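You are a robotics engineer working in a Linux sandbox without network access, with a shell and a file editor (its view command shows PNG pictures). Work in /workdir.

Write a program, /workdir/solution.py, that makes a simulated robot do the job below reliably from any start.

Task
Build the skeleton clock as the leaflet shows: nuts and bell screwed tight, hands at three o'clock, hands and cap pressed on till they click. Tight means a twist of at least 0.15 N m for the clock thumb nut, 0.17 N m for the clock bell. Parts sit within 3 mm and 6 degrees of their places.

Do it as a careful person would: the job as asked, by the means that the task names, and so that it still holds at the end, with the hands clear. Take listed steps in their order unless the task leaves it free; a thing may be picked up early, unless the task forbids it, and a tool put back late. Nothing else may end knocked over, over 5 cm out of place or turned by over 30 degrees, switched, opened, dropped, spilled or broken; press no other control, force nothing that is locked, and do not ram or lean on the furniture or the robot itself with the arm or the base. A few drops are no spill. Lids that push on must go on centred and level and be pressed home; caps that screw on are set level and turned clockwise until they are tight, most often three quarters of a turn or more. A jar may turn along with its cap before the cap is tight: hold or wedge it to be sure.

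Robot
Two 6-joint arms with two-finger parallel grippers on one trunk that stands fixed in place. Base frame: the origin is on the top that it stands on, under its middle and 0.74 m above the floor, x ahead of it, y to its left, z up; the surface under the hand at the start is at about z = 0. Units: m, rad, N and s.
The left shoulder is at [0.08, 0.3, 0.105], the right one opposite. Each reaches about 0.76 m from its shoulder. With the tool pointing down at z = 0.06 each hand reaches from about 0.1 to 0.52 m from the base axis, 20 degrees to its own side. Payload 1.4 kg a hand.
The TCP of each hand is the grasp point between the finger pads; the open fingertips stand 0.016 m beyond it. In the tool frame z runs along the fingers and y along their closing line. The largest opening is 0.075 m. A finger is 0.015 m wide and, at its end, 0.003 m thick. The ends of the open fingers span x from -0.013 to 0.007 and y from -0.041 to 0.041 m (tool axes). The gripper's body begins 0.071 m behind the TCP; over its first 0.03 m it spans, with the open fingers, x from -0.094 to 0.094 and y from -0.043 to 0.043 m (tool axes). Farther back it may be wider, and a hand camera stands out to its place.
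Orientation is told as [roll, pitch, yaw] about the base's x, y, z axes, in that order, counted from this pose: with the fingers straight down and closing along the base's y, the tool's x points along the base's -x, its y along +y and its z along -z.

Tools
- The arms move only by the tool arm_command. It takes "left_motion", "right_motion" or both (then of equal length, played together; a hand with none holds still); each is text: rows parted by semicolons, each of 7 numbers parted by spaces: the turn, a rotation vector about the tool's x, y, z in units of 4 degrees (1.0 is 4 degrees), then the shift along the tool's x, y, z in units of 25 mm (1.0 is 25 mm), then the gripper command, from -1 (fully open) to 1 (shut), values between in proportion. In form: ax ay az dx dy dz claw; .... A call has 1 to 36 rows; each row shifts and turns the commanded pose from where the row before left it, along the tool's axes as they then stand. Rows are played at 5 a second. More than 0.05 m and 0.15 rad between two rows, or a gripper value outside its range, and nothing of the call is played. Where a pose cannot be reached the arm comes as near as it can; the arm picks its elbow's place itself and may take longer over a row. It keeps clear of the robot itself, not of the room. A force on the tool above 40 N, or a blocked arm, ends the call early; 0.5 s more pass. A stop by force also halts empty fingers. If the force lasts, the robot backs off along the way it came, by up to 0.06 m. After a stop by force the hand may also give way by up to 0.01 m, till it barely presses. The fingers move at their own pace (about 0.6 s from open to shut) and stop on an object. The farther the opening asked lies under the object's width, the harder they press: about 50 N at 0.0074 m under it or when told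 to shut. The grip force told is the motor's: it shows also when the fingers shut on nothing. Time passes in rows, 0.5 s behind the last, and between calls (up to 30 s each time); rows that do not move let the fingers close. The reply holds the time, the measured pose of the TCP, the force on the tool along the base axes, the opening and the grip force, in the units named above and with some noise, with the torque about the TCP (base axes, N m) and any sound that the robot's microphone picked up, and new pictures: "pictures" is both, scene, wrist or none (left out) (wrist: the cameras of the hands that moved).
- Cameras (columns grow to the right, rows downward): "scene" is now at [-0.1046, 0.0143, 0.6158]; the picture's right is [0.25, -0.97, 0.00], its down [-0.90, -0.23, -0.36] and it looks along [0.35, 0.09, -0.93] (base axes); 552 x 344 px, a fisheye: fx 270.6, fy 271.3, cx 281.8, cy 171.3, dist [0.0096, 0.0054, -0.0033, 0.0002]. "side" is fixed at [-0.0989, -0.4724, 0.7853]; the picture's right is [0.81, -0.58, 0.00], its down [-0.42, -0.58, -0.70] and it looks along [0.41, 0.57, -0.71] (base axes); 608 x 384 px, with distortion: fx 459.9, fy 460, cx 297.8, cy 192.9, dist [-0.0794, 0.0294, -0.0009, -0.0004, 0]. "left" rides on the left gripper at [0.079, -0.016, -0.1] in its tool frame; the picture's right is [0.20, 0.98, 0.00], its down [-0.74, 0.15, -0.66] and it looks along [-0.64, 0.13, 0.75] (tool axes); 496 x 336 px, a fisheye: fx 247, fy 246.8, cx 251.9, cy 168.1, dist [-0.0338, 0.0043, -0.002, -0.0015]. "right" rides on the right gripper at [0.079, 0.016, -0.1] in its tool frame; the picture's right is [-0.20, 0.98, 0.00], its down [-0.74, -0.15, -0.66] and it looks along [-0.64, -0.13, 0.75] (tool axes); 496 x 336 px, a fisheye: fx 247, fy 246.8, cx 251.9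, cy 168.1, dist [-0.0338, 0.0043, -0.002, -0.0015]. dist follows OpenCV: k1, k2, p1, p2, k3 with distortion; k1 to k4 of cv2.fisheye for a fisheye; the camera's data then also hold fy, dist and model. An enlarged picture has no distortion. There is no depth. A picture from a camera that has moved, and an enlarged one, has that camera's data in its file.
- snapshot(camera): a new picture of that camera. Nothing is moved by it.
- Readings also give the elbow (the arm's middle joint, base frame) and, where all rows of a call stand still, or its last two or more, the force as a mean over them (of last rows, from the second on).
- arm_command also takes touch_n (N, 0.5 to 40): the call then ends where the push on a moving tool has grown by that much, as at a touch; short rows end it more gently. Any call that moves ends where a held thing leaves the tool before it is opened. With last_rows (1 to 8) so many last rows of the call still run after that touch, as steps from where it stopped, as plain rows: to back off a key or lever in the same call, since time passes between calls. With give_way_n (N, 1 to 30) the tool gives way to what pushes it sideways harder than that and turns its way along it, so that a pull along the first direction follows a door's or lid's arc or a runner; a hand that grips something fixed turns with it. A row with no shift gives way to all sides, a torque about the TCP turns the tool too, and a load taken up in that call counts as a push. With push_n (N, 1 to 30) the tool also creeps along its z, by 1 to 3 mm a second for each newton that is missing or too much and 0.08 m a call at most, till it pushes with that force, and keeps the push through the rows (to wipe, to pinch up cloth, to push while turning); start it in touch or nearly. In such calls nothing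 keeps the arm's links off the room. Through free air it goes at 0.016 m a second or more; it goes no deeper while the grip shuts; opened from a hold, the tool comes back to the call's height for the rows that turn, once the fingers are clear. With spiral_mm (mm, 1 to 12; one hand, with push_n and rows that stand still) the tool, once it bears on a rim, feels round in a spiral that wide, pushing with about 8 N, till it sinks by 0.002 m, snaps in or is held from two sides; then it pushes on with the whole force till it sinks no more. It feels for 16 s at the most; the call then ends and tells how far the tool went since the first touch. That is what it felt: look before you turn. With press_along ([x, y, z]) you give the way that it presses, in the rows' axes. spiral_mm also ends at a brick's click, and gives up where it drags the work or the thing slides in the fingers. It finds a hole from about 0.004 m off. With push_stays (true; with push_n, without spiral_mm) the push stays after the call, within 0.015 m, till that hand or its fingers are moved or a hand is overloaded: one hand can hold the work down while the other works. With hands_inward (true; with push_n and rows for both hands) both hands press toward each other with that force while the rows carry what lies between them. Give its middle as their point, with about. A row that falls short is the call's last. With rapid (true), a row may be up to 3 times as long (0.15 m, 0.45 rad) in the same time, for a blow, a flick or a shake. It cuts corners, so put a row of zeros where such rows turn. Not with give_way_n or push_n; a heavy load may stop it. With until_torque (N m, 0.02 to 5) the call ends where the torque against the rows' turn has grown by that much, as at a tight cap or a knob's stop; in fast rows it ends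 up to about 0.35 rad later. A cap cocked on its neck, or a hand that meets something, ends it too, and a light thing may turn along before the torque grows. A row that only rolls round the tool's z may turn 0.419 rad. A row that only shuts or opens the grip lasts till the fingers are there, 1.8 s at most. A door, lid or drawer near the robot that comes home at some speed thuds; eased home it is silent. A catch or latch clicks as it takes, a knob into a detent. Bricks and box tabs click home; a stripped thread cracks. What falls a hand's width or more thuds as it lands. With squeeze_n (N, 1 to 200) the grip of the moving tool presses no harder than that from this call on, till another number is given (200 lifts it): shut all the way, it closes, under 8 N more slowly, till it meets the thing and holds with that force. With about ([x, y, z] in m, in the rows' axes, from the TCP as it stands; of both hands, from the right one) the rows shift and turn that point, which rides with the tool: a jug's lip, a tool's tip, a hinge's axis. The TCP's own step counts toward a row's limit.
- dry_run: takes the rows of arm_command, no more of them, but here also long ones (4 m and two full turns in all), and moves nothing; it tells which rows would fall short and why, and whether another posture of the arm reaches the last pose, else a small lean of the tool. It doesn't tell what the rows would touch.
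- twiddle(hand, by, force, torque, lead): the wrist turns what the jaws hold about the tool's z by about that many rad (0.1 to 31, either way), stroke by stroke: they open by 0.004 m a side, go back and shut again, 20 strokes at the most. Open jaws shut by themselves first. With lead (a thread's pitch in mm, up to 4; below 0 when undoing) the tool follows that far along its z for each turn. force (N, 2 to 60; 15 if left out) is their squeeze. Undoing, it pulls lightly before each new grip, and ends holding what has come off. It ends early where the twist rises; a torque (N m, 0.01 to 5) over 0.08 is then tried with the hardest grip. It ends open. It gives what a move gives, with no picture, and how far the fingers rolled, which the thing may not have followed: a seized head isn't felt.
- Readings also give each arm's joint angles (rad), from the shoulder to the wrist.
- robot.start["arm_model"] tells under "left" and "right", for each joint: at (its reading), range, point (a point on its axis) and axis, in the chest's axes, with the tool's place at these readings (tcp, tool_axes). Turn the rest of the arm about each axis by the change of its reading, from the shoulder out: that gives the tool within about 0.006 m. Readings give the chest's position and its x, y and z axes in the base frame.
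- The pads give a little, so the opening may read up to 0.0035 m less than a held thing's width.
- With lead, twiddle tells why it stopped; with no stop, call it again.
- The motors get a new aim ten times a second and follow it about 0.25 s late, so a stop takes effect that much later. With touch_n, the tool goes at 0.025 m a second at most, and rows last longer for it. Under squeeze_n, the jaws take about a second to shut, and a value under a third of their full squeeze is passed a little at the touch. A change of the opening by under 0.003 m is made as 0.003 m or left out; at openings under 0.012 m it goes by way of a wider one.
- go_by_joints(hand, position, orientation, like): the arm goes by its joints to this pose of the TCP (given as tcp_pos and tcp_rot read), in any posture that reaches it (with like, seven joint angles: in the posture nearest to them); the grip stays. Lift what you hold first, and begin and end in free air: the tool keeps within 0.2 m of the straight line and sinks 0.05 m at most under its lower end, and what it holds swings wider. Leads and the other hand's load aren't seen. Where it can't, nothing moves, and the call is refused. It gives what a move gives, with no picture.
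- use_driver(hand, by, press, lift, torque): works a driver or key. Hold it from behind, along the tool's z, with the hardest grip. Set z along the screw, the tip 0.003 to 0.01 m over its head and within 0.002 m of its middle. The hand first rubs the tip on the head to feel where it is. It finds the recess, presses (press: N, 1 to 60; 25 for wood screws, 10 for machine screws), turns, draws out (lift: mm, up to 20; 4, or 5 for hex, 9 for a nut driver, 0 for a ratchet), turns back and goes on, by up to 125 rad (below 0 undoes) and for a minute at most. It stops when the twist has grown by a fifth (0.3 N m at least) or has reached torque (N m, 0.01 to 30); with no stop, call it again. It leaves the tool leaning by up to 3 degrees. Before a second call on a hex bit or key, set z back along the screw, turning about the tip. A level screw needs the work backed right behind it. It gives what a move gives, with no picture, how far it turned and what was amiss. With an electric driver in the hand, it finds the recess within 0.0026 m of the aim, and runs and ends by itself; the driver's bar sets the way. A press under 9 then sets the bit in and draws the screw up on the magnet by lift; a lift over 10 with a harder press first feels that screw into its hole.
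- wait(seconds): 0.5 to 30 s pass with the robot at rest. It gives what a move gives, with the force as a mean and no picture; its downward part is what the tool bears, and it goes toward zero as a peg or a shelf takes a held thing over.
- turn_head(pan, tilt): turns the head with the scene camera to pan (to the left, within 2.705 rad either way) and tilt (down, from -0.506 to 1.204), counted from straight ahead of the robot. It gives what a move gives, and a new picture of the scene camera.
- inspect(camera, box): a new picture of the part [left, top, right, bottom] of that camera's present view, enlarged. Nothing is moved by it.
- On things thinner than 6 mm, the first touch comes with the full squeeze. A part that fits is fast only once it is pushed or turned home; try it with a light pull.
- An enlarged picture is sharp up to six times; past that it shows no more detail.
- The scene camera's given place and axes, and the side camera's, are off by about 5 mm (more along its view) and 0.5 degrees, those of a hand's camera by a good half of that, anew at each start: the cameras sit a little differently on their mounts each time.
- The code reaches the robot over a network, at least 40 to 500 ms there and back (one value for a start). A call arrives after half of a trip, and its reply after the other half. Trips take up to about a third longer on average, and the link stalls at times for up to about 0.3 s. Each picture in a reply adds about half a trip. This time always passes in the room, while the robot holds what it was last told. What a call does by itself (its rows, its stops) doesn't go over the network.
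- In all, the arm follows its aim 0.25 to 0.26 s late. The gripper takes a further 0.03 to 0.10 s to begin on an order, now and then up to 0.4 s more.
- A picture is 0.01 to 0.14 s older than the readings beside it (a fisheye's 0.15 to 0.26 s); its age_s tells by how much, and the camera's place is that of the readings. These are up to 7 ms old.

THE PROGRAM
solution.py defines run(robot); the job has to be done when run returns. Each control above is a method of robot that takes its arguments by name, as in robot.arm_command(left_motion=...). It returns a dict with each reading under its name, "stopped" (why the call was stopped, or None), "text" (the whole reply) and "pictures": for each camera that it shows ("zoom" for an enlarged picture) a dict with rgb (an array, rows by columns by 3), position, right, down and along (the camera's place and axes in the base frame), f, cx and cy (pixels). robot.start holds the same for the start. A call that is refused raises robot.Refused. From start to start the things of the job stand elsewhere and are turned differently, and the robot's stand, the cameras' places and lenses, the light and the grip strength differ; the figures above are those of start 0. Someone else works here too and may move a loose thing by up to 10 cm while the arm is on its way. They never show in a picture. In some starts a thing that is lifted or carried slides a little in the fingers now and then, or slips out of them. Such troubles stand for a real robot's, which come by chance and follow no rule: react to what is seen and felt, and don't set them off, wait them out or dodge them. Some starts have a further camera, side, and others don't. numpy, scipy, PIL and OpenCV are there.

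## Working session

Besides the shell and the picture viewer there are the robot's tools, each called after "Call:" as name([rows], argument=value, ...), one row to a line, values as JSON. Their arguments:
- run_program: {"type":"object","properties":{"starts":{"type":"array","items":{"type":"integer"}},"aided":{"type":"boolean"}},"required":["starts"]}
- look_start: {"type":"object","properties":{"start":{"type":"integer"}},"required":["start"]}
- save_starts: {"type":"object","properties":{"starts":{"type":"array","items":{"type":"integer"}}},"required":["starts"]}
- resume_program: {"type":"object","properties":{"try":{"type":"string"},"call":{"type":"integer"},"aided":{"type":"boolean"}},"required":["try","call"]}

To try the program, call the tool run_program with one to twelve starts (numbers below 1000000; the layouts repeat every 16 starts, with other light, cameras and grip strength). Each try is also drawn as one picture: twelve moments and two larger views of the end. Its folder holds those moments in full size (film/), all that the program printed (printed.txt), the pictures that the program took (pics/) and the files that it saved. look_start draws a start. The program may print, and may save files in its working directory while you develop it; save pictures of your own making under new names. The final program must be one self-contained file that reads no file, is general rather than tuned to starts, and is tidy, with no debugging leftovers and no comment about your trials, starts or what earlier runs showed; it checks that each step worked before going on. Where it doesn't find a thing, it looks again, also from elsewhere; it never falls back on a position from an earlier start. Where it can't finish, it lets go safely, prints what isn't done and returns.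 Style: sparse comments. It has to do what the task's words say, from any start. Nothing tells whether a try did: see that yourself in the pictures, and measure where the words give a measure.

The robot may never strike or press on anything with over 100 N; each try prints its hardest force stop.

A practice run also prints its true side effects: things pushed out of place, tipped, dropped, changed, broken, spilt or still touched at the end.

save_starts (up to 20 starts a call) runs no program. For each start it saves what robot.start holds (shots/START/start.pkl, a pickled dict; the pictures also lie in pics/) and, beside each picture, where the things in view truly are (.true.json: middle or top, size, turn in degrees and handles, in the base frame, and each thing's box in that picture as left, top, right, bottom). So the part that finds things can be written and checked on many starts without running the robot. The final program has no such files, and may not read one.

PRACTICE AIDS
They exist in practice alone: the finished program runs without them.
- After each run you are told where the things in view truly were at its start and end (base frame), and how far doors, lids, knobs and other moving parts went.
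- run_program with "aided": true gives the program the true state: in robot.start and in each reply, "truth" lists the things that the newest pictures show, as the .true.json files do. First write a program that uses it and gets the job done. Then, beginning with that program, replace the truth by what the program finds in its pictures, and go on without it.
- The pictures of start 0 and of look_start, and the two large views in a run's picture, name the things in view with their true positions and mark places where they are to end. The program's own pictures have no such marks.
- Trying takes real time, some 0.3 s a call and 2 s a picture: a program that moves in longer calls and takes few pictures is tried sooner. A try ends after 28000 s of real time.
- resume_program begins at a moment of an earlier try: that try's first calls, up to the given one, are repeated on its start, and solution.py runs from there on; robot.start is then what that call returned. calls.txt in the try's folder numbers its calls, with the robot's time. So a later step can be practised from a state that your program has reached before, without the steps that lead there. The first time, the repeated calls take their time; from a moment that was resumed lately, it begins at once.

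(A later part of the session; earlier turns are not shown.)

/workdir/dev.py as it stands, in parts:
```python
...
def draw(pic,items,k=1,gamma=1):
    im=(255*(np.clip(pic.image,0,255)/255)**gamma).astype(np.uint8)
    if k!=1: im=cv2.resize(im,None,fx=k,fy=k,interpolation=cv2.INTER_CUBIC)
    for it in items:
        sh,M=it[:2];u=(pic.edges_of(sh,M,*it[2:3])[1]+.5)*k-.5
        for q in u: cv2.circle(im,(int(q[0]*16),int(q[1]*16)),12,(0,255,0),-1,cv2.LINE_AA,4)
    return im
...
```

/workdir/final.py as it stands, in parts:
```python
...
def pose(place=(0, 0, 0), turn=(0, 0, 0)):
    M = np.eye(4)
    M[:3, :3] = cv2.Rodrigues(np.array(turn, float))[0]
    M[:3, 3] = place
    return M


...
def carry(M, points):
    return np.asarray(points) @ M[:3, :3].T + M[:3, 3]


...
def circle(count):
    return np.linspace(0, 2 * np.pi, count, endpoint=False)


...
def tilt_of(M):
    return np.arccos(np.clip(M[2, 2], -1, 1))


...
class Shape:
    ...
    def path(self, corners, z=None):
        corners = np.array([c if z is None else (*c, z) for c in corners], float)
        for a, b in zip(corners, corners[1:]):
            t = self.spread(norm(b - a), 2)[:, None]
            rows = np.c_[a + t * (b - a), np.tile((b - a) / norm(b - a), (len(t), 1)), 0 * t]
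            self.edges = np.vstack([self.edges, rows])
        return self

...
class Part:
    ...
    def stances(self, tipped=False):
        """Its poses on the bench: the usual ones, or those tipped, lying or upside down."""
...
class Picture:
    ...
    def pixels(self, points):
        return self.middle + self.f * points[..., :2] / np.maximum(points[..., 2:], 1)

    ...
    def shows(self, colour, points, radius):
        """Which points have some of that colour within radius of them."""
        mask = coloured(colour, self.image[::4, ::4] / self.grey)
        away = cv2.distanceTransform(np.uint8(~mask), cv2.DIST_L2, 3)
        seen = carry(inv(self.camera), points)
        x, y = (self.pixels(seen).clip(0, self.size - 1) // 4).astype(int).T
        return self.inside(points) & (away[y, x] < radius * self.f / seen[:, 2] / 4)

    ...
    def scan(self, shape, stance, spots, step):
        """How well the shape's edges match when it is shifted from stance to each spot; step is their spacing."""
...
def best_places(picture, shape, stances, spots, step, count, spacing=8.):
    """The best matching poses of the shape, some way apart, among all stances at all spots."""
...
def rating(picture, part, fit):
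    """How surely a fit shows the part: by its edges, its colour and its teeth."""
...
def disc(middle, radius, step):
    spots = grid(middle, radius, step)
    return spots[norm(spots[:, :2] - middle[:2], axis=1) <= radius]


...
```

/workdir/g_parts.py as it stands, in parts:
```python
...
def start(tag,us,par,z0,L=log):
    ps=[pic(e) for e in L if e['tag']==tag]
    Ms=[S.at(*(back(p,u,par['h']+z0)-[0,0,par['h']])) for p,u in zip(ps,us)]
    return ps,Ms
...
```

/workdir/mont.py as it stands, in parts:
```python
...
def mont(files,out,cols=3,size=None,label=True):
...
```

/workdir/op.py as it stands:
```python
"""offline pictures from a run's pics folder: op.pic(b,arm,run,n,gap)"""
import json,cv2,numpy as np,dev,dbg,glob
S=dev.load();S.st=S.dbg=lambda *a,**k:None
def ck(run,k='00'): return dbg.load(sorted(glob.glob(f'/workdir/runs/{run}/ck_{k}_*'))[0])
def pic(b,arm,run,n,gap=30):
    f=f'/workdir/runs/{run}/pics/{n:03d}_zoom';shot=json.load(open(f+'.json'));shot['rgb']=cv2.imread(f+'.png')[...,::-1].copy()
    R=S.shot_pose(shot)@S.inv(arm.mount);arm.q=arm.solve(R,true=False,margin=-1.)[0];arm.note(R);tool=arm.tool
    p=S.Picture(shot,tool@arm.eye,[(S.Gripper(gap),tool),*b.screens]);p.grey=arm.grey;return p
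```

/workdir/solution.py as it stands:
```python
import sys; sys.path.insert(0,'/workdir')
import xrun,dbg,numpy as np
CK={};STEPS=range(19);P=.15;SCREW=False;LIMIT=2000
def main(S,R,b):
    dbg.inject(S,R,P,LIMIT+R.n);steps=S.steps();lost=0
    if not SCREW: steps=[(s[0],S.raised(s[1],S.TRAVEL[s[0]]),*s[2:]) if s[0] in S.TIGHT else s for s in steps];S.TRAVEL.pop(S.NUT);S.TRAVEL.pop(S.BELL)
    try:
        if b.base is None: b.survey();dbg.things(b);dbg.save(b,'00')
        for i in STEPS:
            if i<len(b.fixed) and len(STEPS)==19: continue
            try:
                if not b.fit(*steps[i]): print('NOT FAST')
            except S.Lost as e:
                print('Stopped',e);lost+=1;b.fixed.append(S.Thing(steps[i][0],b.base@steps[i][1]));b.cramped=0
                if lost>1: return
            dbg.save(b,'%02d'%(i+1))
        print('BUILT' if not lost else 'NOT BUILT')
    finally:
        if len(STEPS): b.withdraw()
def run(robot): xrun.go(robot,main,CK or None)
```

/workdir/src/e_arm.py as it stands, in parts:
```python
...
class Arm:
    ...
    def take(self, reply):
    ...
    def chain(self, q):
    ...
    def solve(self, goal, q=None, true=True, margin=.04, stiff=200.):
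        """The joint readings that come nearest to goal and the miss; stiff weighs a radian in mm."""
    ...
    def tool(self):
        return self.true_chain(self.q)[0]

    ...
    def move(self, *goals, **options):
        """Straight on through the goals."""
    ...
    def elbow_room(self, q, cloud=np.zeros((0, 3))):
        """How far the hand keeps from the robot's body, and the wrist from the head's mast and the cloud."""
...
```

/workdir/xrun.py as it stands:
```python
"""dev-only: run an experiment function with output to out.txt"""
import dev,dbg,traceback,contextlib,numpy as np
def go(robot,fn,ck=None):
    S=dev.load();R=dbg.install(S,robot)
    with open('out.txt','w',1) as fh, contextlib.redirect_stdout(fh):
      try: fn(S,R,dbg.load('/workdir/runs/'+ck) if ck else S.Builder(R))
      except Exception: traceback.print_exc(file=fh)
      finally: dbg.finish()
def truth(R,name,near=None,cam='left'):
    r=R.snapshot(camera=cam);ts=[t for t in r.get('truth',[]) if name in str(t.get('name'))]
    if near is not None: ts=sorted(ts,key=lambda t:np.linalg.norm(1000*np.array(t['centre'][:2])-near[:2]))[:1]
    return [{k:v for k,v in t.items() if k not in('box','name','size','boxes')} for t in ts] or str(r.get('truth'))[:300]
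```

View /workdir/v/a.png

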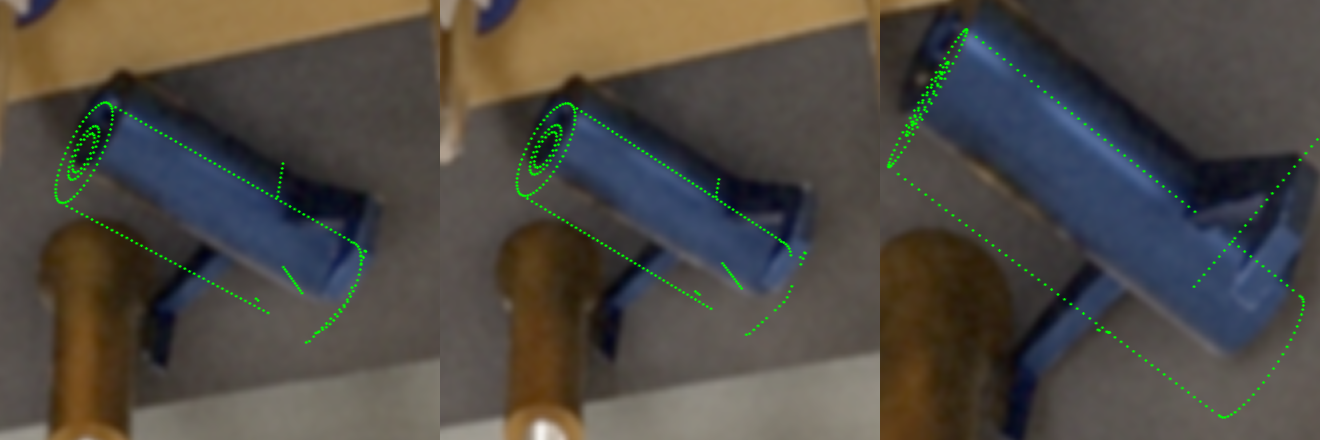

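```bash
cd /workdir && export OMP_NUM_THREADS=1 OPENBLAS_NUM_THREADS=1 && cat > a10.py <<'E'
import op,numpy as np,dev,mont,time
S=op.S;run='048_start84';b=op.ck(run,'04');part=S.ANCHOR
true=b.base[:3,3]+(117,20,10);ims=[]
for n in 403,407,409:
    p=op.pic(b,b.left,run,n,22)
    spots=S.disc(true,40,2.5)+25*S.UP
    sp=spots[p.shows(part.colour,spots+S.UP*21,27)];print(len(spots),len(sp))
    pl=S.best_places(p,part.core,part.stances(True),sp,2.5,24,14)
    out=[]
    for m,M in pl:
        doubt=part.doubt(4,6,.15)
        f0=S.Fit(part.core,M,[p],doubt,2.5);M=f0.pose
        turned=[M@S.at(0,0,0,yaw) for yaw in S.circle(24)]
        M=max(turned,key=lambda M:p.scan(part.shape,M,np.zeros((1,3)),2.5)[0])
        f=S.Fit(part.shape,M,[p],doubt,2.5)
        out.append((f.score,f,m,f0.score))
    out.sort(key=lambda o:-o[0])
    for s,f,m,s0 in out[:4]: print(n,'scan %.2f core %.2f full %.2f rating %.2f'%(m,s0,s,S.rating(p,part,f)),f.count,round(f.weakest,2),'low',S.carry(f.pose,part.skin)[:,2].min().round(),np.degrees(S.tilt_of(f.pose)).round(),(S.carry(f.pose,(0,0,21))-b.base[:3,3]).round())
    c=p.pixels(S.carry(S.inv(p.camera),true)).astype(int)
    ims.append(dev.draw(p,[(part.shape,out[0][1].pose)],4,.6)[4*c[1]-220:4*c[1]+220,4*c[0]-220:4*c[0]+220])
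mont.mont(ims,'v/a.png',3,440)
E
python a10.py; grep -n "anchor" runs/048_start84/out.txt | head -20
```

```text
797 793
403 scan 0.44 core 0.69 full 0.60 rating 0.59 243 0.42 low 26.0 92.0 [90. 31. 25.]
403 scan 0.41 core 0.66 full 0.57 rating 0.16 272 0.1 low 26.0 88.0 [90. 31. 25.]
403 scan 0.37 core 0.60 full 0.55 rating 0.51 302 0.31 low 37.0 120.0 [108.  11.  31.]
403 scan 0.38 core 0.65 full 0.55 rating 0.22 288 0.23 low 29.0 136.0 [119.  20.  31.]
797 790
407 scan 0.38 core 0.62 full 0.61 rating 0.23 236 0.21 low 20.0 131.0 [110.  47.  23.]
407 scan 0.35 core 0.63 full 0.60 rating 0.60 300 0.5 low 23.0 45.0 [105.  23.  18.]
407 scan 0.37 core 0.62 full 0.59 rating 0.24 266 0.23 low 20.0 131.0 [110.  46.  23.]
407 scan 0.33 core 0.41 full 0.58 rating 0.58 269 0.44 low 23.0 131.0 [108.  10.  25.]
797 793
409 scan 0.31 core 0.50 full 0.55 rating 0.15 289 0.1 low 27.0 125.0 [149.  19.  29.]
409 scan 0.33 core 0.36 full 0.54 rating 0.20 259 0.2 low 34.0 69.0 [113.   5.  30.]
409 scan 0.38 core 0.59 full 0.51 rating 0.51 290 0.39 low 27.0 48.0 [106.  23.  22.]
409 scan 0.33 core 0.38 full 0.51 rating 0.49 287 0.32 low 32.0 85.0 [109.  22.  16.]
7:   0165_examine anchor 0.82/0 [-1.5 -0.2 1.7 1.3 -0.3 -14.8] tilt1
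8:   0165_examine anchor 0.82/0 [-1.5 -0.2 1.7 1.3 -0.3 -14.8] tilt1
9:   0165_examine anchor 0.82/0 [-1.5 -0.2 1.7 1.3 -0.3 -14.8] tilt1
147:plan anchor [494. 390.  22.] 0.82 tilt 1 merit 0.72
148:pick left anchor [494. 390.  22.] tilt 1 waist 0 lean 0.18 merit 0.84
149:   0336_locate anchor 0.75/341 [1.5 -0.3 -0.1 -1.3 -0.4 -2.5] tilt0
150:   0338_locate anchor 0.79/343 [1.1 -0.1 0.4 0.0 -0.0 -0.2] tilt0
151:   0343_locate anchor 0.81/329 [-1.3 -0.1 0.4 0.0 -0.0 0.0] tilt0
153:   0347_hold anchor 0.90/259 [0.2 -0.2 -0.1 -0.1 0.2 -5.8] tilt1
154:   TRUE 348 blue anchor [412 150  35] tilt 94 yaw -51.0
158:   0378_examine anchor 0.31/0 [-5.2 -4.8 43.6 136.3 -9.5 20.8] tilt77
159:   0378_examine anchor 0.31/0 [-5.2 -4.8 43.6 136.3 -9.5 20.8] tilt77
160:   0378_examine anchor 0.31/0 [-5.2 -4.8 43.6 136.3 -9.5 20.8] tilt77
161:Searching for the anchor.
163:   0455_examine anchor -0.01/0 [0.1 0.6 -2.2 2.3 -1.6 0.5] tilt131
164:Searching for the anchor.
165:Searching for the anchor.
202:Searching for the anchor.
203:Searching for the anchor.
222:   0718_examine anchor 0.12/0 [-0.4 4.2 30.3 179.8 1.4 0.9] tilt62
```

```bash
cd /workdir && export OMP_NUM_THREADS=1 OPENBLAS_NUM_THREADS=1 && cat > a11.py <<'E'
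import op,numpy as np,dev,mont,time
S=op.S;run='048_start84';b=op.ck(run,'04');part=S.ANCHOR
true=b.base[:3,3]+(110,20,10);ims=[]
ps=[op.pic(b,b.left,run,n,22) for n in (403,407,409)]
rng=np.random.default_rng(0)
for p in ps:
    fs=[]
    for k in range(250):
        M=S.at(*true+rng.uniform(-8,8,3)*(1,1,1),np.radians(-51+rng.choice([0,90,180,270])+rng.uniform(-15,15)))@S.pose(turn=(np.radians(94+rng.uniform(-15,15)),0,0))@S.at(0,0,-21,rng.uniform(0,6.3))
        fs.append(S.Fit(part.shape,M,[p],part.doubt(4,6,.15),3))
    fs.sort(key=lambda f:-S.rating(p,part,f))
    for f in fs[:3]: print('%.2f rating %.2f'%(f.score,S.rating(p,part,f)),f.count,round(f.weakest,2),'low',S.carry(f.pose,part.skin)[:,2].min().round(),np.degrees(S.tilt_of(f.pose)).round(),(S.carry(f.pose,(0,0,21))-b.base[:3,3]).round(),f.pose[:3,2].round(2),'scan core %.2f full %.2f'%tuple(p.scan(s,f.pose,np.zeros((1,3)),2.5)[0] for s in(part.core,part.shape)))
    c=p.pixels(S.carry(S.inv(p.camera),true)).astype(int)
    ims.append(dev.draw(p,[(part.shape,fs[0].pose)],4,.6)[4*c[1]-220:4*c[1]+220,4*c[0]-220:4*c[0]+220])
mont.mont(ims,'v/a.png',3,440)
E
time python a11.py
```

```text
0.61 rating 0.60 248 0.43 low -3.0 95.0 [117.  19.   1.] [ 0.78  0.61 -0.09] scan core 0.36 full 0.31
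0.58 rating 0.58 234 0.46 low 5.0 94.0 [116.  20.   4.] [ 0.77  0.63 -0.07] scan core 0.34 full 0.26
0.55 rating 0.55 253 0.46 low 10.0 103.0 [114.  20.   6.] [ 0.79  0.56 -0.23] scan core 0.35 full 0.29
0.62 rating 0.62 268 0.51 low 10.0 87.0 [116.  21.   4.] [-0.77 -0.64  0.05] scan core 0.36 full 0.25
0.56 rating 0.56 214 0.41 low 16.0 92.0 [121.  23.  -2.] [ 0.73  0.68 -0.03] scan core 0.32 full 0.29
0.60 rating 0.55 260 0.36 low 5.0 93.0 [113.  22.   9.] [ 0.76  0.65 -0.05] scan core 0.34 full 0.29
0.59 rating 0.59 268 0.5 low 13.0 93.0 [112.  22.  12.] [ 0.76  0.65 -0.05] scan core 0.29 full 0.26
0.57 rating 0.57 280 0.41 low 22.0 100.0 [113.  21.   9.] [ 0.78  0.61 -0.17] scan core 0.30 full 0.24
0.49 rating 0.49 270 0.38 low 6.0 84.0 [113.  20.   7.] [0.72 0.68 0.1 ] scan core 0.29 full 0.28
real	0m17.567s
user	0m17.494s
sys	0m0.088s
```

View /workdir/v/a.png

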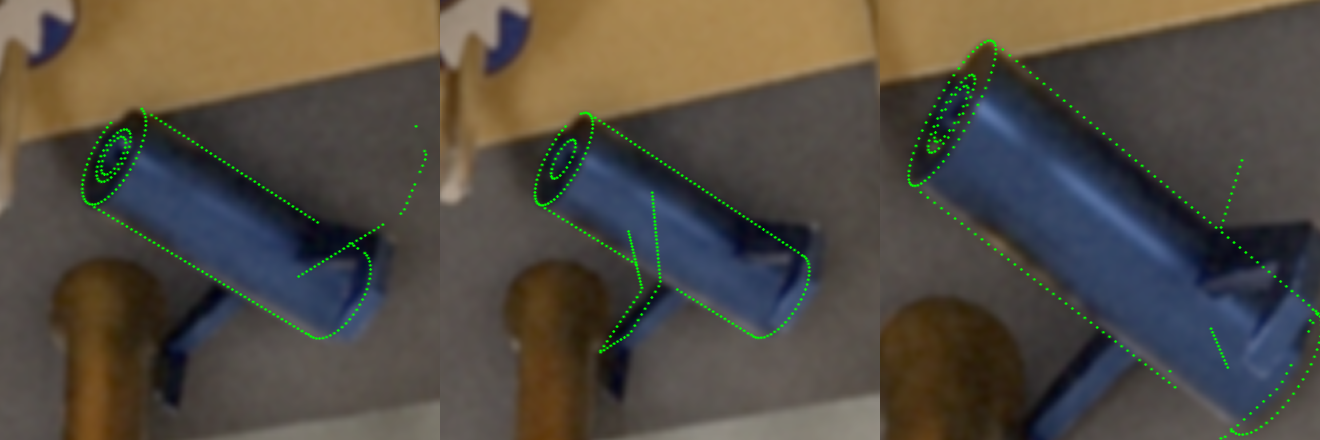

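```bash
cd /workdir && awk '/checkpoint 07/{f=1} f' runs/048_start99/out.txt | grep -v "examine\|miss \[" | cut -c1-190 | head -120; head -30 runs/048_start99/out.txt | grep -v examine | cut -c1-400
```

```text
== checkpoint 07 473 t=984 cpu=310
plan pillar [439. 258.  21.] 0.88 tilt 0 merit 0.86
pick left pillar [439. 258.  21.] tilt 0 waist 0 lean 0.18 merit 0.94
   0476_locate pillar 0.89/296 [0.6 1.2 0.8 0.2 0.1 0.0] tilt0
   0479_locate pillar 0.90/298 [0.4 0.1 -0.5 0.0 0.1 0.0] tilt0
   0482_locate pillar 0.91/297 [-0.2 -0.6 0.2 -0.0 -0.0 0.0] tilt0
   484 shut tip [439.6 259.4 34.5] lag [0.9 -1.1 2.9] F [3.1 -0.5 3.3] M [-0.05 0.05 0.06] gap 15.8 
   0486_hold pillar 0.92/238 [0.2 -1.3 0.3 -0.1 -0.3 0.0] tilt0
   0488_hold pillar 0.88/237 [0.3 -0.3 0.3 0.2 -0.0 0.0] tilt1
   0489_base  0.73/1383 [0.7 -0.8 0.2 -0.6 -0.2 -0.1] tilt1
   0489_hold pillar 0.85/237 [0.0 0.0 -0.1 -0.1 0.1 -0.0] tilt1
   0491_base  0.73/1355 [0.9 -0.0 -0.2 -0.5 -0.2 0.0] tilt1
   0491_hold pillar 0.81/238 [0.0 -0.1 0.1 0.1 -0.0 -0.0] tilt1
   0493_base  0.72/1355 [1.2 -0.2 -0.1 -0.5 -0.1 0.0] tilt1
   0493_hold pillar 0.83/237 [-0.1 0.1 -0.3 -0.1 0.1 -0.0] tilt0
   0495_base  0.72/1362 [1.1 -0.1 -0.4 -0.5 -0.2 0.0] tilt1
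   0495_hold pillar 0.79/237 [0.0 0.2 -0.1 0.0 -0.0 0.0] tilt1
   0497_base  0.72/1341 [1.3 -0.0 -0.1 -0.5 -0.2 0.1] tilt1
   0497_hold pillar 0.80/237 [0.0 -0.0 0.0 0.1 -0.0 0.0] tilt1
   0499_base  0.73/1344 [0.7 -0.2 -0.1 -0.5 -0.2 -0.1] tilt1
   0499_hold pillar 0.80/237 [0.0 0.5 -0.7 -0.3 -0.0 -0.0] tilt0
   499 entered 9.0 tip [233.0 76.8 107.9] lag [-2.0 -0.2 3.7] F [0.1 -1.5 1.7] M [0.10 -0.02 0.03] gap 15.8 
   TRUE 502 clock pillar [230  75  47] tilt 0 yaw 95.0
   0504_base  0.71/1150 [0.6 -0.8 0.4 -0.5 -0.3 -0.2] tilt1
   0505_seated pillar 0.88/280 [-0.1 -0.6 0.7 0.1 0.3 0.0] tilt0
== checkpoint 08 505 t=1037 cpu=315
Searching for the pillar.
plan pillar [342. 273.   7.] 0.76 tilt 90 merit 0.0
   bare [160.  35.   0.] 709 0.0
pick left pillar [342. 273.   7.] tilt 90 waist 0 lean 0.10 merit 0.93
   0541_locate pillar 0.88/306 [-0.9 -0.0 -0.1 -0.3 -0.2 0.0] tilt91
   0545_locate pillar 0.90/304 [-0.0 -0.3 1.2 0.1 0.2 -0.0] tilt90
   0549_locate pillar 0.89/304 [-0.4 0.1 -0.3 0.2 -0.1 0.0] tilt90
   550 shut tip [342.4 253.5 4.5] lag [0.7 -1.3 2.4] F [-5.6 0.2 0.3] M [0.08 -0.05 0.08] gap 15.7 
   0552_hold pillar 0.89/162 [-1.5 0.0 0.4 0.0 1.2 -0.0] tilt90
put [166.  14.   9.] tilt 90 lean 0.10 merit 0.15
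   0554_hold pillar 0.94/163 [-0.6 -0.4 0.1 -0.0 -0.1 -0.0] tilt90
   556 set down tip [155.2 54.7 6.9] lag [-0.0 -0.0 0.0] F [-1.2 1.1 0.6] M [0.00 0.00 0.01] gap 15.7 stopped in row 3 (left hand): the force 
   TRUE 557 clock pillar [158  35   8] tilt 90 yaw -165.0
plan pillar [160.  38.  10.] 0.86 tilt 90 merit 0.0
pick left pillar [160.  38.  10.] tilt 90 waist 0 lean 0.70 merit 0.82
   0578_locate pillar 0.83/281 [0.6 -2.5 0.3 -0.2 0.3 -0.0] tilt90
   0582_locate pillar 0.86/275 [-0.4 0.6 -0.3 0.0 0.1 0.0] tilt90
   586 blocked tip [150.5 69.1 23.7] lag [0.0 0.0 0.0] F [-1.1 2.2 8.8] M [1.14 0.42 0.03] gap 30.6 
Trying again: something is in the way by the pillar.
plan pillar [160.  38.   8.] 0.86 tilt 90 merit 0.0
pick left pillar [160.  38.   8.] tilt 90 waist 0 lean 0.10 merit 1.00
   0591_locate pillar 0.81/307 [0.9 1.8 -0.8 0.3 -0.6 -0.0] tilt91
   0595_locate pillar 0.87/304 [-0.2 0.6 0.4 -0.1 0.1 0.0] tilt91
   0600_locate pillar 0.91/304 [0.2 -0.2 -0.1 -0.1 0.0 -0.0] tilt90
   602 shut tip [155.4 55.2 4.5] lag [0.5 0.8 -0.1] F [-2.7 3.6 1.4] M [-0.11 -0.10 -0.06] gap 15.7 
   0604_hold pillar 0.90/162 [0.2 0.0 0.2 0.0 0.6 0.0] tilt90
put [166.  14.   9.] tilt 90 lean 0.09 merit 0.15
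   TRUE 605 clock pillar [161  23   8] tilt 90 yaw -165.0
   EVENT INJECTED drop at row 5 of 12 [153.  57.  49.] None
Trying again: injected drop.
plan pillar [163.  26.  11.] 0.86 tilt 91 merit 0.0
pick left pillar [163.  26.  11.] tilt 91 waist 0 lean 0.85 merit 0.84
Trying again: there is no clear way.
plan pillar [163.  26.  11.] 0.86 tilt 91 merit 0.0
pick left pillar [163.  26.  11.] tilt 91 waist 0 lean 0.10 merit 1.00
   0649_locate pillar 0.82/307 [-0.3 -1.0 -0.9 0.2 0.1 0.0] tilt91
   0651_locate pillar 0.87/303 [0.6 -0.0 0.2 -0.2 0.0 -0.0] tilt91
   0654_locate pillar 0.92/304 [0.1 0.2 0.1 -0.0 0.1 0.0] tilt90
   655 shut tip [159.7 42.9 5.3] lag [-0.3 -0.5 1.3] F [-0.8 -0.1 2.6] M [-0.03 -0.03 -0.06] gap 15.7 
   0657_hold pillar 0.91/159 [1.8 -0.0 -0.2 -0.1 -1.7 -0.0] tilt90
put [166.  14.   9.] tilt 90 lean 0.10 merit 0.15
   0659_hold pillar 0.91/159 [0.4 0.8 0.2 0.1 0.1 0.0] tilt90
   661 set down tip [154.3 53.4 5.1] lag [-0.0 -0.0 0.0] F [-0.7 2.7 0.2] M [-0.01 -0.02 0.02] gap 15.7 stopped in row 2 (left hand): the force 
plan pillar [159.  37.  10.] 0.86 tilt 90 merit 0.0
pick left pillar [159.  37.  10.] tilt 90 waist 0 lean 0.70 merit 0.83
   0688_locate pillar 0.84/281 [0.6 -2.8 0.1 -0.1 0.2 0.0] tilt90
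   0692_locate pillar 0.88/273 [-1.0 0.6 0.0 0.0 0.2 -0.0] tilt90
   696 blocked tip [151.3 68.9 23.3] lag [-0.0 0.0 -0.0] F [0.2 3.2 5.3] M [0.77 0.39 -0.20] gap 30.7 
Trying again: something is in the way by the pillar.
plan pillar [159.  37.   8.] 0.86 tilt 90 merit 0.0
pick left pillar [159.  37.   8.] tilt 90 waist 0 lean 0.10 merit 1.00
   0701_locate pillar 0.83/307 [1.8 1.6 -0.5 0.3 -0.6 -0.0] tilt91
   0705_locate pillar 0.88/304 [0.2 1.0 -0.3 -0.1 -0.0 -0.0] tilt91
   0709_locate pillar 0.92/304 [-1.2 -0.3 0.4 -0.1 0.2 0.0] tilt90
   710 shut tip [154.2 53.9 5.9] lag [0.7 -0.7 0.8] F [-0.8 -1.1 3.4] M [0.07 0.02 0.04] gap 15.7 
   0712_hold pillar 0.91/166 [-0.1 0.2 -0.2 0.1 1.0 -0.0] tilt90
put [166.  14.   9.] tilt 90 lean 0.10 merit 0.15
   0714_hold pillar 0.91/166 [0.7 0.5 0.0 0.1 0.0 0.0] tilt90
   716 set down tip [155.1 54.2 5.9] lag [0.0 0.0 -0.0] F [-0.8 0.9 0.3] M [0.06 0.03 0.02] gap 15.7 stopped in row 2 (left hand): the force 
plan pillar [160.  37.  10.] 0.86 tilt 90 merit 0.0
pick left pillar [160.  37.  10.] tilt 90 waist 0 lean 0.70 merit 0.83
   0743_locate pillar 0.85/282 [1.9 -2.9 -0.0 -0.0 -0.0 0.0] tilt90
   0747_locate pillar 0.87/273 [-1.2 0.6 -0.1 0.0 0.2 0.0] tilt90
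   752 blocked tip [150.3 71.0 22.5] lag [0.0 -0.0 0.0] F [0.9 2.4 5.9] M [0.64 0.30 -0.07] gap 30.6 
Trying again: something is in the way by the pillar.
plan pillar [159.  37.   8.] 0.86 tilt 90 merit 0.0
pick left pillar [159.  37.   8.] tilt 90 waist 0 lean 0.10 merit 1.00
   0757_locate pillar 0.82/307 [-0.4 1.9 -0.8 0.4 -0.3 -0.0] tilt91
   0760_locate pillar 0.88/304 [1.0 0.7 0.4 -0.2 -0.1 -0.0] tilt91
   0764_locate pillar 0.90/304 [0.5 -0.3 0.0 -0.1 0.0 -0.0] tilt90
   766 shut tip [154.0 55.2 5.7] lag [0.4 -1.3 -0.0] F [1.5 -4.0 3.8] M [0.04 0.01 -0.04] gap 15.7 
   0768_hold pillar 0.91/163 [-0.5 0.9 0.3 0.2 1.9 0.0] tilt91
put [166.  14.   9.] tilt 90 lean 0.09 merit 0.15
   EVENT INJECTED drop at row 7 of 12 [157.  55.  21.] None
Trying again: injected drop.
plan pillar [161.  25.  10.] 0.85 tilt 90 merit 0.0
pick left pillar [161.  25.  10.] tilt 90 waist 0 lean 0.70 merit 1.00
   0803_locate pillar 0.84/279 [1.2 -2.6 0.4 -0.1 0.2 -0.0] tilt90
   0807_locate pillar 0.87/273 [-1.5 0.4 0.4 0.0 0.3 0.0] tilt90
   812 blocked tip [146.3 58.5 26.5] lag [-0.0 0.0 0.0] F [-0.1 0.7 2.0] M [0.07 0.03 -0.06] gap 31.0 
Trying again: something is in the way by the pillar.
plan pillar [160.  26.   8.] 0.85 tilt 90 merit 0.0
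pick left pillar [160.  26.   8.] tilt 90 waist 0 lean 0.10 merit 1.00
   0817_locate pillar 0.82/288 [0.9 1.9 -0.9 0.3 -0.5 -0.0] tilt91
   0819_locate pillar 0.86/305 [2.1 0.7 0.0 -0.1 -0.3 -0.0] tilt91
   0825_locate pillar 0.92/300 [-1.8 0.1 -0.1 0.0 0.3 0.0] tilt91
   827 shut tip [153.5 40.3 6.1] lag [0.1 0.8 0.6] F [-0.6 0.4 -0.1] M [0.01 0.07 0.06] gap 15.7 
   0829_hold pillar 0.90/164 [0.5 -0.2 0.4 -0.0 -0.2 -0.0] tilt90
put [166.  14.   9.] tilt 90 lean 0.10 merit 0.15
   0831_hold pillar 0.90/164 [0.4 0.6 0.3 0.1 -0.0 0.0] tilt90
   833 set down tip [156.2 53.7 5.9] lag [0.0 -0.0 0.0] F [-0.4 0.5 -0.5] M [-0.02 -0.03 -0.03] gap 15.7 stopped in row 3 (left hand): the force 
plan pillar [162.  38.  11.] 0.86 tilt 91 merit 0.0
pick left pillar [162.  38.  11.] tilt 91 waist 0 lean 0.70 merit 0.79
   0860_locate pillar 0.85/282 [1.0 -3.5 0.3 -0.8 -0.1 -0.0] tilt90
overlook 0.86 [295.5 133.8  23.7] 0.07
overlook 0.82 [522.5  73.8  -4.2] 2.05
calibrated left 9 spread 0.78 tips 0.95 [-0.5 -0.7  0.1 -0.2 -0.7  1.7  0.1  0.2  0.8  0.3 -1.1  0.4 -0.1  0.2  0.6  0.3 -0.1  0.4 -0.6] [-1.4  5.  -3. ]
   no go: there is no clear way
overlook 0.91 [347.8 -43.6   9.3] -4.35
   0107_plate front  0.88/736 [0.7 0.1 2.2 -0.1 -0.1 0.0] tilt0
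calibrated right 7 spread 0.86 tips 0.98 [ 0.3  0.  -0.3  0.3  0.5 -1.3  0.   0.1  0.8  0.3  0.2 -0.9  0.9 -0.6  0.4 -0.4  0.2  0.4  0. ] [3.1 6.2 0. ]
   no go: there is no clear way
```

```bash
cd /workdir && sed -n '582,588p;808,813p' runs/048_start99/calls.txt | cut -c1-420; ls runs/048_start99 | grep -v jpg
```

```text
582 1188.7 s inspect
583 1190.3 s arm_command
584 1191.7 s arm_command
585 1192.7 s arm_command
586 1193.7 s arm_command
587 1195.5 s arm_command
588 1207.3 s arm_command
808 1582.5 s arm_command
809 1583.5 s arm_command
810 1584.6 s arm_command
811 1585.6 s arm_command
812 1586.6 s arm_command
813 1588.4 s arm_command
calls.txt
ck_00_235.pkl
ck_01_266.pkl
ck_02_300.pkl
ck_03_330.pkl
ck_04_366.pkl
ck_05_399.pkl
ck_06_439.pkl
ck_07_473.pkl
ck_08_505.pkl
ck_09_1271.pkl
ck_10_1394.pkl
ck_11_1430.pkl
ck_12_1477.pkl
ck_13_1599.pkl
ck_14_1669.pkl
ck_15_1702.pkl
film
film.png
fits.pkl
out.txt
pics
printed.txt
solution.py
```

```bash
cd /workdir && awk '/0860_locate/{f=1} f' runs/048_start99/out.txt | grep -v "examine\|miss \[\|_locate\|_base\|_hold\|shut tip" | cut -c1-170 | uniq -c | head -90; sed -n 8,40p runs/048_start99/out.txt | grep -v examine | cut -c1-600 | head -8
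```

```text
      1    868 blocked tip [149.9 67.8 21.4] lag [0.0 0.0 0.0] F [0.8 0.1 1.0] M [0.12 0.08 -0.06] gap 30.6 
      1 Trying again: something is in the way by the pillar.
      1 plan pillar [159.  38.   8.] 0.86 tilt 90 merit 0.0
      1 pick left pillar [159.  38.   8.] tilt 90 waist 0 lean 0.10 merit 1.00
      1 put [166.  14.   9.] tilt 90 lean 0.10 merit 0.15
      1    887 set down tip [155.3 55.2 6.5] lag [0.0 -0.0 0.0] F [1.1 0.1 1.5] M [0.06 0.03 0.02] gap 15.5 stopped in row 3 (left hand): the force 
      1 plan pillar [161.  37.   9.] 0.85 tilt 91 merit 0.0
      1 pick left pillar [161.  37.   9.] tilt 91 waist 0 lean 0.70 merit 0.85
      1    916 blocked tip [153.4 68.6 24.1] lag [-0.0 0.0 0.0] F [-1.0 1.4 5.0] M [0.51 0.14 -0.07] gap 30.6 
      1 Trying again: something is in the way by the pillar.
      1 plan pillar [161.  38.   8.] 0.85 tilt 90 merit 0.0
      1 pick left pillar [161.  38.   8.] tilt 90 waist 0 lean 0.10 merit 1.00
      1 put [166.  14.   9.] tilt 90 lean 0.10 merit 0.15
      1    933 set down tip [154.0 54.3 5.8] lag [-0.0 0.0 0.0] F [-1.3 3.3 -0.6] M [0.01 0.01 0.01] gap 15.7 stopped in row 2 (left hand): the force 
      1 plan pillar [159.  37.  10.] 0.87 tilt 90 merit 0.0
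      1 pick left pillar [159.  37.  10.] tilt 90 waist 0 lean 0.70 merit 0.84
      1 Trying again: there is no clear way.
      1 plan pillar [159.  37.  10.] 0.87 tilt 90 merit 0.0
      1 pick left pillar [159.  37.  10.] tilt 90 waist 0 lean 0.10 merit 1.00
      1 put [166.  14.   9.] tilt 90 lean 0.09 merit 0.15
      1    988 set down tip [154.8 55.1 6.0] lag [0.0 0.0 0.0] F [0.7 0.2 0.4] M [0.02 0.00 0.00] gap 15.7 stopped in row 3 (left hand): the force 
      1 plan pillar [160.  38.  11.] 0.86 tilt 90 merit 0.0
      1 pick left pillar [160.  38.  11.] tilt 90 waist 0 lean 0.70 merit 0.80
      1    1018 blocked tip [149.3 69.8 23.9] lag [-0.0 -0.0 0.0] F [-0.7 0.5 3.2] M [0.09 0.01 0.03] gap 30.6 
      1 Trying again: something is in the way by the pillar.
      1 plan pillar [158.  37.   8.] 0.86 tilt 90 merit 0.0
      1 pick left pillar [158.  37.   8.] tilt 90 waist 0 lean 0.10 merit 1.00
      1 put [166.  14.   9.] tilt 90 lean 0.09 merit 0.15
      1    1038 set down tip [154.0 55.6 5.7] lag [-0.0 0.0 0.0] F [1.8 -5.6 2.9] M [0.07 0.03 -0.02] gap 15.7 stopped in row 3 (left hand): the force 
      1 plan pillar [158.  38.  11.] 0.86 tilt 91 merit 0.0
      1 pick left pillar [158.  38.  11.] tilt 91 waist 0 lean 0.70 merit 0.78
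      1    1074 blocked tip [148.8 71.0 22.1] lag [0.0 0.0 0.0] F [1.2 2.7 1.1] M [0.30 0.08 -0.18] gap 30.6 
      1 Trying again: something is in the way by the pillar.
      1 plan pillar [157.  38.   8.] 0.86 tilt 90 merit 0.0
      1 pick left pillar [157.  38.   8.] tilt 90 waist 0 lean 0.10 merit 1.00
      1 put [166.  14.   9.] tilt 90 lean 0.10 merit 0.15
      1    1095 set down tip [155.5 53.2 5.4] lag [0.0 0.0 0.0] F [-2.6 5.2 -0.4] M [-0.04 -0.04 0.00] gap 15.7 stopped in row 2 (left hand): the force 
      1 plan pillar [161.  37.  11.] 0.86 tilt 90 merit 0.0
      1 pick left pillar [161.  37.  11.] tilt 90 waist 0 lean 0.70 merit 0.86
      1    1122 blocked tip [150.9 70.5 22.5] lag [-0.0 -0.0 0.0] F [0.3 1.1 1.2] M [0.22 0.11 -0.12] gap 30.6 
      1 Trying again: something is in the way by the pillar.
      1 plan pillar [160.  36.   8.] 0.86 tilt 90 merit 0.0
      1 pick left pillar [160.  36.   8.] tilt 90 waist 0 lean 0.10 merit 1.00
      1 put [166.  14.   9.] tilt 90 lean 0.10 merit 0.15
      1    1139 set down tip [155.0 55.9 4.6] lag [-0.0 0.0 0.0] F [-0.1 1.3 0.4] M [0.00 0.01 0.05] gap 15.7 stopped in row 3 (left hand): the force 
      1 plan pillar [160.  39.  11.] 0.85 tilt 90 merit 0.0
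      1 pick left pillar [160.  39.  11.] tilt 90 waist 0 lean 0.85 merit 0.60
      1 Trying again: there is no clear way.
      1 plan pillar [160.  39.  11.] 0.85 tilt 90 merit 0.0
      1    bare [130. 545.   0.] 709 0.0
      1 pick left pillar [160.  39.  11.] tilt 90 waist 0 lean 0.40 merit 1.00
      1 put [126. 546.   3.] tilt 11 lean -0.98 merit 0.33
      1    1198 set down tip [135.8 542.6 43.0] lag [0.0 0.0 0.0] F [-0.3 -0.2 0.9] M [0.24 0.36 -0.06] gap 15.7 stopped in row 3 (left hand): the force 
      1    TRUE 1199 clock pillar [125 547  22] tilt 0 yaw 8.0
      1 plan pillar [123. 545.  25.] 0.84 tilt 1 merit 0.76
      1 pick left pillar [123. 545.  25.] tilt 1 waist 0 lean 0.18 merit 0.98
      1    TRUE 1222 clock pillar [127 555  22] tilt 0 yaw 8.0
      1    EVENT INJECTED drop at row 3 of 23 [161. 535. 114.] None
      1 Trying again: injected drop.
      1 plan pillar [126. 554.  23.] 0.86 tilt 1 merit 0.76
      1 pick left pillar [126. 554.  23.] tilt 1 waist 0 lean 0.18 merit 1.00
      1    1265 entered 9.5 tip [230.4 188.6 106.5] lag [-0.6 -1.0 1.5] F [2.7 -2.2 1.9] M [0.08 0.01 0.06] gap 15.8 
      1    TRUE 1268 clock pillar [230 185  47] tilt 0 yaw -112.0
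      1    1271_seated pillar 0.91/244 [0.5 -0.3 -0.5 -0.1 -0.1 0.0] tilt0
      1 == checkpoint 09 1271 t=2347 cpu=665
      1 plan front plate [349. -44.  16.] 0.88 tilt 0 merit 0.74
      1 pick left front plate [349. -44.  16.] tilt 0 waist 0 lean 0.18 merit 0.97
      1    TRUE 1288 front plate [281 -14  18] tilt 7 yaw -134.0
      1    TRUE 1288 ck thumb nut [202 -47   7] tilt 0 yaw -129.0
      1    EVENT INJECTED drop at row 7 of 15 [297. 132. 132.] None
      1 Trying again: injected drop.
      1    1298_plate front  0.32/649 [5.8 -7.5 2.7 -1.4 -1.3 0.6] tilt5
      1    1308_plate front  0.38/648 [4.0 18.8 9.7 4.3 2.8 2.4] tilt3
      1    1318_plate front  0.52/454 [-11.3 3.1 9.5 4.7 0.1 -0.0] tilt0
      1 plan front plate [315. 133.  41.] 0.52 tilt 0 merit 0.0
      1    1322_plate front  0.36/696 [0.5 -7.3 12.3 -0.6 -6.8 -0.7] tilt1
      1 Trying again: there is no way to take the front plate.
      1 plan front plate [315. 133.  41.] 0.52 tilt 0 merit 0.0
      1    1326_plate front  0.38/702 [7.0 -2.2 13.2 0.6 -1.2 -1.7] tilt4
      1 Trying again: there is no way to take the front plate.
      1 plan front plate [315. 133.  41.] 0.52 tilt 0 merit 0.0
      1    1330_plate front  0.39/686 [1.5 7.9 3.5 -1.2 -4.7 -1.0] tilt3
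      1 Trying again: there is no way to take the front plate.
      1 plan front plate [315. 133.  41.] 0.52 tilt 0 merit 0.0
      1    1334_plate front  0.37/700 [0.0 -4.3 8.2 0.7 -3.0 0.1] tilt2
      1 Trying again: there is no way to take the front plate.
      1 plan front plate [315. 133.  41.] 0.52 tilt 0 merit 0.0
      1    1338_plate front  0.38/684 [-13.6 -10.8 0.5 2.7 -9.3 2.6] tilt6
      1 Trying again: there is no way to take the front plate.
      1 plan front plate [315. 133.  41.] 0.52 tilt 0 merit 0.0
   no go: there is no clear way
anc0.80(115,187) bar0.92(361,443) bel0.81(598,398) bra0.94(445,340) cap0.85(144,-211) cop1.00(155,319) dia0.88(431,-256,9°) esc0.95(175,513) fro0.88(348,-43) hou0.89(202,-80) min0.88(327,-155) pil0.88(438,257) pil0.87(249,342) pil0.85(340,351) thu0.81(118,-154,4°) thu0.78(230,-192) thu0.82(221,-27) thu0.73(59,81)
== checkpoint 00 235 t=406 cpu=277
```

```bash
cd /workdir && cat > x1.py <<'E'
import sys; sys.path.insert(0,'/workdir')
import xrun,dbg,numpy as np,cv2
def main(S,R,b):
    A=b.left;A.take(R.wait(seconds=.5));A.aim=A.reading;A.claw=1-31/37.5
    print(A.q.round(2),A.elbow_room(A.q),S.carry(A.tool,(0,0,16)).round(),A.limits.round(2))
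    goal=A.tool@S.at(0,0,16)
    q=A.solve(goal,A.q)[0];print(q.round(2),A.elbow_room(q))
    print(R.dry_run(left_motion=A.row(S.at(0,0,16)))['text'])
    r=R.turn_head(pan=.6,tilt=1.2);cv2.imwrite('s.png',r['pictures']['scene']['rgb'][...,::-1])
    if 'side' in R.start['pictures']: cv2.imwrite('side.png',R.snapshot(camera='side')['pictures']['side']['rgb'][...,::-1])
    A.move(goal,pace=5,touch_n=8);print(A.reply['text'][:700])
    A.move(goal,pace=5);print(A.reply['text'][:700])
def run(robot): xrun.go(robot,main,'048_start99/ck_08_505.pkl')
E
cp x1.py solution.py; ls runs | tail -3
```

```text
048_start85
048_start97
048_start99
```

Call:
resume_program(try="048_start99", call=582, aided=true)

```text
start 99: the program ran to its end; ended at 1195 s after 5 calls; force stops 0; side effects: none; picture: runs/049_start99/film.png
truly, at the start (base frame, m): spring barrel middle [0.363, 0.442, 0.018], turned 140.0 degrees; large brass wheel middle [0.446, 0.336, 0.027], turned -58.0 degrees; copper wheel middle [0.158, 0.318, 0.019], turned 79.0 degrees; steel escape wheel middle [0.178, 0.513, 0.021], turned -100.0 degrees; blue anchor middle [0.118, 0.182, 0.021], turned 65.0 degrees; clock pillar middle [0.252, 0.34, 0.032], turned -96.0 degrees; clock pillar middle [0.439, 0.254, 0.022], turned -130.0 degrees; clock pillar middle [0.343, 0.35, 0.032], turned -69.0 degrees; clock pillar middle [0.343, 0.27, 0.008], turned 0.0 degrees; front plate middle [0.356, -0.048, 0.014], turned -94.0 degrees; enamel clock face middle [0.431, -0.261, 0.01], turned -172.0 degrees; clock thumb nut middle [0.22, -0.031, 0.007], turned 130.0 degrees; clock thumb nut middle [0.057, 0.079, 0.007], turned 124.0 degrees; clock thumb nut middle [0.228, -0.196, 0.007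], turned -115.0 degrees; clock thumb nut middle [0.116, -0.159, 0.007], turned -32.0 degrees; short hour hand middle [0.212, -0.08, 0.005], turned 12.0 degrees
truly, at the end (base frame, m): spring barrel middle [0.252, 0.131, 0.033], turned -41.0 degrees; large brass wheel middle [0.295, 0.13, 0.042], turned -179.0 degrees; copper wheel middle [0.322, 0.103, 0.044], turned -111.0 degrees; steel escape wheel middle [0.343, 0.13, 0.046], turned 80.0 degrees; blue anchor middle [0.368, 0.13, 0.046], turned -90.0 degrees; clock pillar middle [0.38, 0.075, 0.047], turned -172.0 degrees; clock pillar middle [0.23, 0.075, 0.047], turned 95.0 degrees; clock pillar middle [0.38, 0.185, 0.047], turned -159.0 degrees; clock pillar middle [0.158, 0.035, 0.008], turned -165.0 degrees; front plate middle [0.356, -0.048, 0.014], turned -94.0 degrees; enamel clock face middle [0.431, -0.261, 0.01], turned -172.0 degrees; clock thumb nut middle [0.22, -0.031, 0.007], turned 130.0 degrees; clock thumb nut middle [0.057, 0.079, 0.007], turned 124.0 degrees; clock thumb nut middle [0.228, -0.196, 0.007], turned -115.0 degrees; clock thumb nut middle [0.116, -0.159, 0.007], turned -32.0 degrees; short hour hand middle [0.212, -0.08, 0.005], turned 12.0 degrees
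```

```bash
cd /workdir; cat runs/049_start99/out.txt | cut -c1-900; ls runs/049_start99
```

```text
[ 1.16 -0.54  2.67  0.33  1.52 -0.16] 27.729963397076247 [152.  71.  26.] [[-2.58  3.02]
 [-1.54  2.06]
 [ 0.68  3.05]
 [-1.54  1.54]
 [ 0.03  3.11]
 [-2.06  2.06]]
[ 1.17 -0.46  2.68  0.24  1.52 -0.15] 42.136550413450976
left hand would fall short: row 1 (row 1: the arm would meet the robot's body; short by 0.012 m and 0.0 rad; no clear posture reaches the last pose from here; it does with the tool turned by [-0.035, 0.192, -0.157] rad about the base axes)
t: 1193.7
left_tcp_pos: [0.1552, 0.077, 0.0376]
left_tcp_rot: [0.073, -0.676, -1.366]
left_contact_force: [1.1, 0.6, 3.0]
left_wrist_torque: [0.08, 0.04, -0.02]
left_finger_gap: 0.0306
left_grasp_force: 0.1
left_joint angles: [1.157, -0.529, 0.0, 2.667, 0.326, 1.513, -0.162]
left_elbow: [0.0138, 0.4038, 0.3331]
left hand out of reach, approached as far as the arm can: row 2 (row 2: the arm would meet the robot's body; short by 0.004 m and 0.0 rad)
right_tcp_pos: [0.2521, -0.2767, 0.1747]
right_tcp_rot: [0.017, -0.035, 0.049]
right_contact_force: [-0.5, 0.0, 0.0]
right_wrist_torque: [0.0, -0.03, 0.0]
right_finger_gap: 0.075
right_grasp_force: 0.1
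right_joint angles: [0.096, -0.147, 0.0, 1.758
t: 1194.7
left_tcp_pos: [0.1552, 0.0769, 0.0376]
left_tcp_rot: [0.073, -0.677, -1.366]
left_contact_force: [-0.4, 0.2, 2.4]
left_wrist_torque: [0.08, 0.07, -0.02]
left_finger_gap: 0.0306
left_grasp_force: 0.0
left_joint angles: [1.157, -0.529, 0.0, 2.667, 0.326, 1.513, -0.162]
left_elbow: [0.0138, 0.4038, 0.3331]
left hand out of reach, approached as far as the arm can: row 1 (row 1: the arm would meet the robot's body; short by 0.005 m and 0.0 rad)
right_tcp_pos: [0.2521, -0.2767, 0.1747]
right_tcp_rot: [0.017, -0.035, 0.049]
right_contact_force: [-0.4, 0.3, 0.2]
right_wrist_torque: [-0.02, 0.0, 0.02]
right_finger_gap: 0.075
right_grasp_force: 0.1
right_joint angles: [0.096, -0.147, 0.0, 1.
calls.txt
film
film.png
fits.pkl
out.txt
pics
printed.txt
s.png
solution.py
```

```bash
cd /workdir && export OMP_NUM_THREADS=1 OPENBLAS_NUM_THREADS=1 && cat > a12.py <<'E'
import op,numpy as np
S=op.S;b=op.ck('048_start99','08');A=b.left
for q in [1.157,-0.529,2.667,0.326,1.513,-0.162],[1.17,-0.46,2.68,0.24,1.52,-0.15]:
    M,p,a=A.chain(np.array(q));print(p.round(),a.round(2),M[:3,3].round(),sep='\n')
E
python a12.py; ls runs | grep 040; cat runs/040_*/solution.py | head -50
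```

```text
[[ 60. 300.  64.]
 [ 68. 282. 105.]
 [ 14. 404. 333.]
 [110. 185. 252.]
 [142. 114. 219.]
 [136. 121. 167.]]
[[ 0.    0.   -1.  ]
 [ 0.92  0.4   0.  ]
 [ 0.92  0.4  -0.  ]
 [ 0.92  0.4  -0.  ]
 [ 0.31 -0.71  0.63]
 [-0.2   0.6   0.78]]
[155.  77.  37.]
[[ 60. 300.  64.]
 [ 68. 282. 105.]
 [ 22. 390. 342.]
 [112. 177. 241.]
 [143. 105. 209.]
 [138. 112. 157.]]
[[ 0.    0.   -1.  ]
 [ 0.92  0.39  0.  ]
 [ 0.92  0.39 -0.  ]
 [ 0.92  0.39 -0.  ]
 [ 0.3  -0.72  0.63]
 [-0.2   0.6   0.78]]
[157.  67.  27.]
040_start32
import sys; sys.path.insert(0,'/workdir')
import xrun,dbg,numpy as np,pickle
from itertools import product
def main(S,R,b):
    arm=b.left;out=[]
    for bearing,r,z,lean,h in product((0,-.9),(78,95),(8,35),(-.05,-.2,-.4,-.55,-.7),(0,.4,-.4,.8,-.8,1.2,-1.2,1.6,-1.6,2,-2)):
        p=S.carry(S.at(60,300,z,bearing),(r,0,0));tool=S.tool_at(p,bearing+h,lean)@S.at(0,0,4)
        q,miss=arm.solve(tool,margin=.03)
        if miss>.5: continue
        er=arm.elbow_room(q)
        if er<-25 or er>15: continue
        far=S.tool_at(S.carry(S.at(60,300,z+40,bearing),(220,0,0)),bearing+h,lean)
        poses=[arm.aim,far,S.backed(tool,30),tool]
        t=R.dry_run(left_motion='; '.join(arm.row(S.inv(A)@B) for A,B in zip(poses,poses[1:])))['text']
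        ok='every row is in reach' in t
        out.append((bearing,r,z,lean,h,er,ok,q,t))
    pickle.dump(out,open('dry.pkl','wb'));print(len(out))
def run(robot): xrun.go(robot,main)
```

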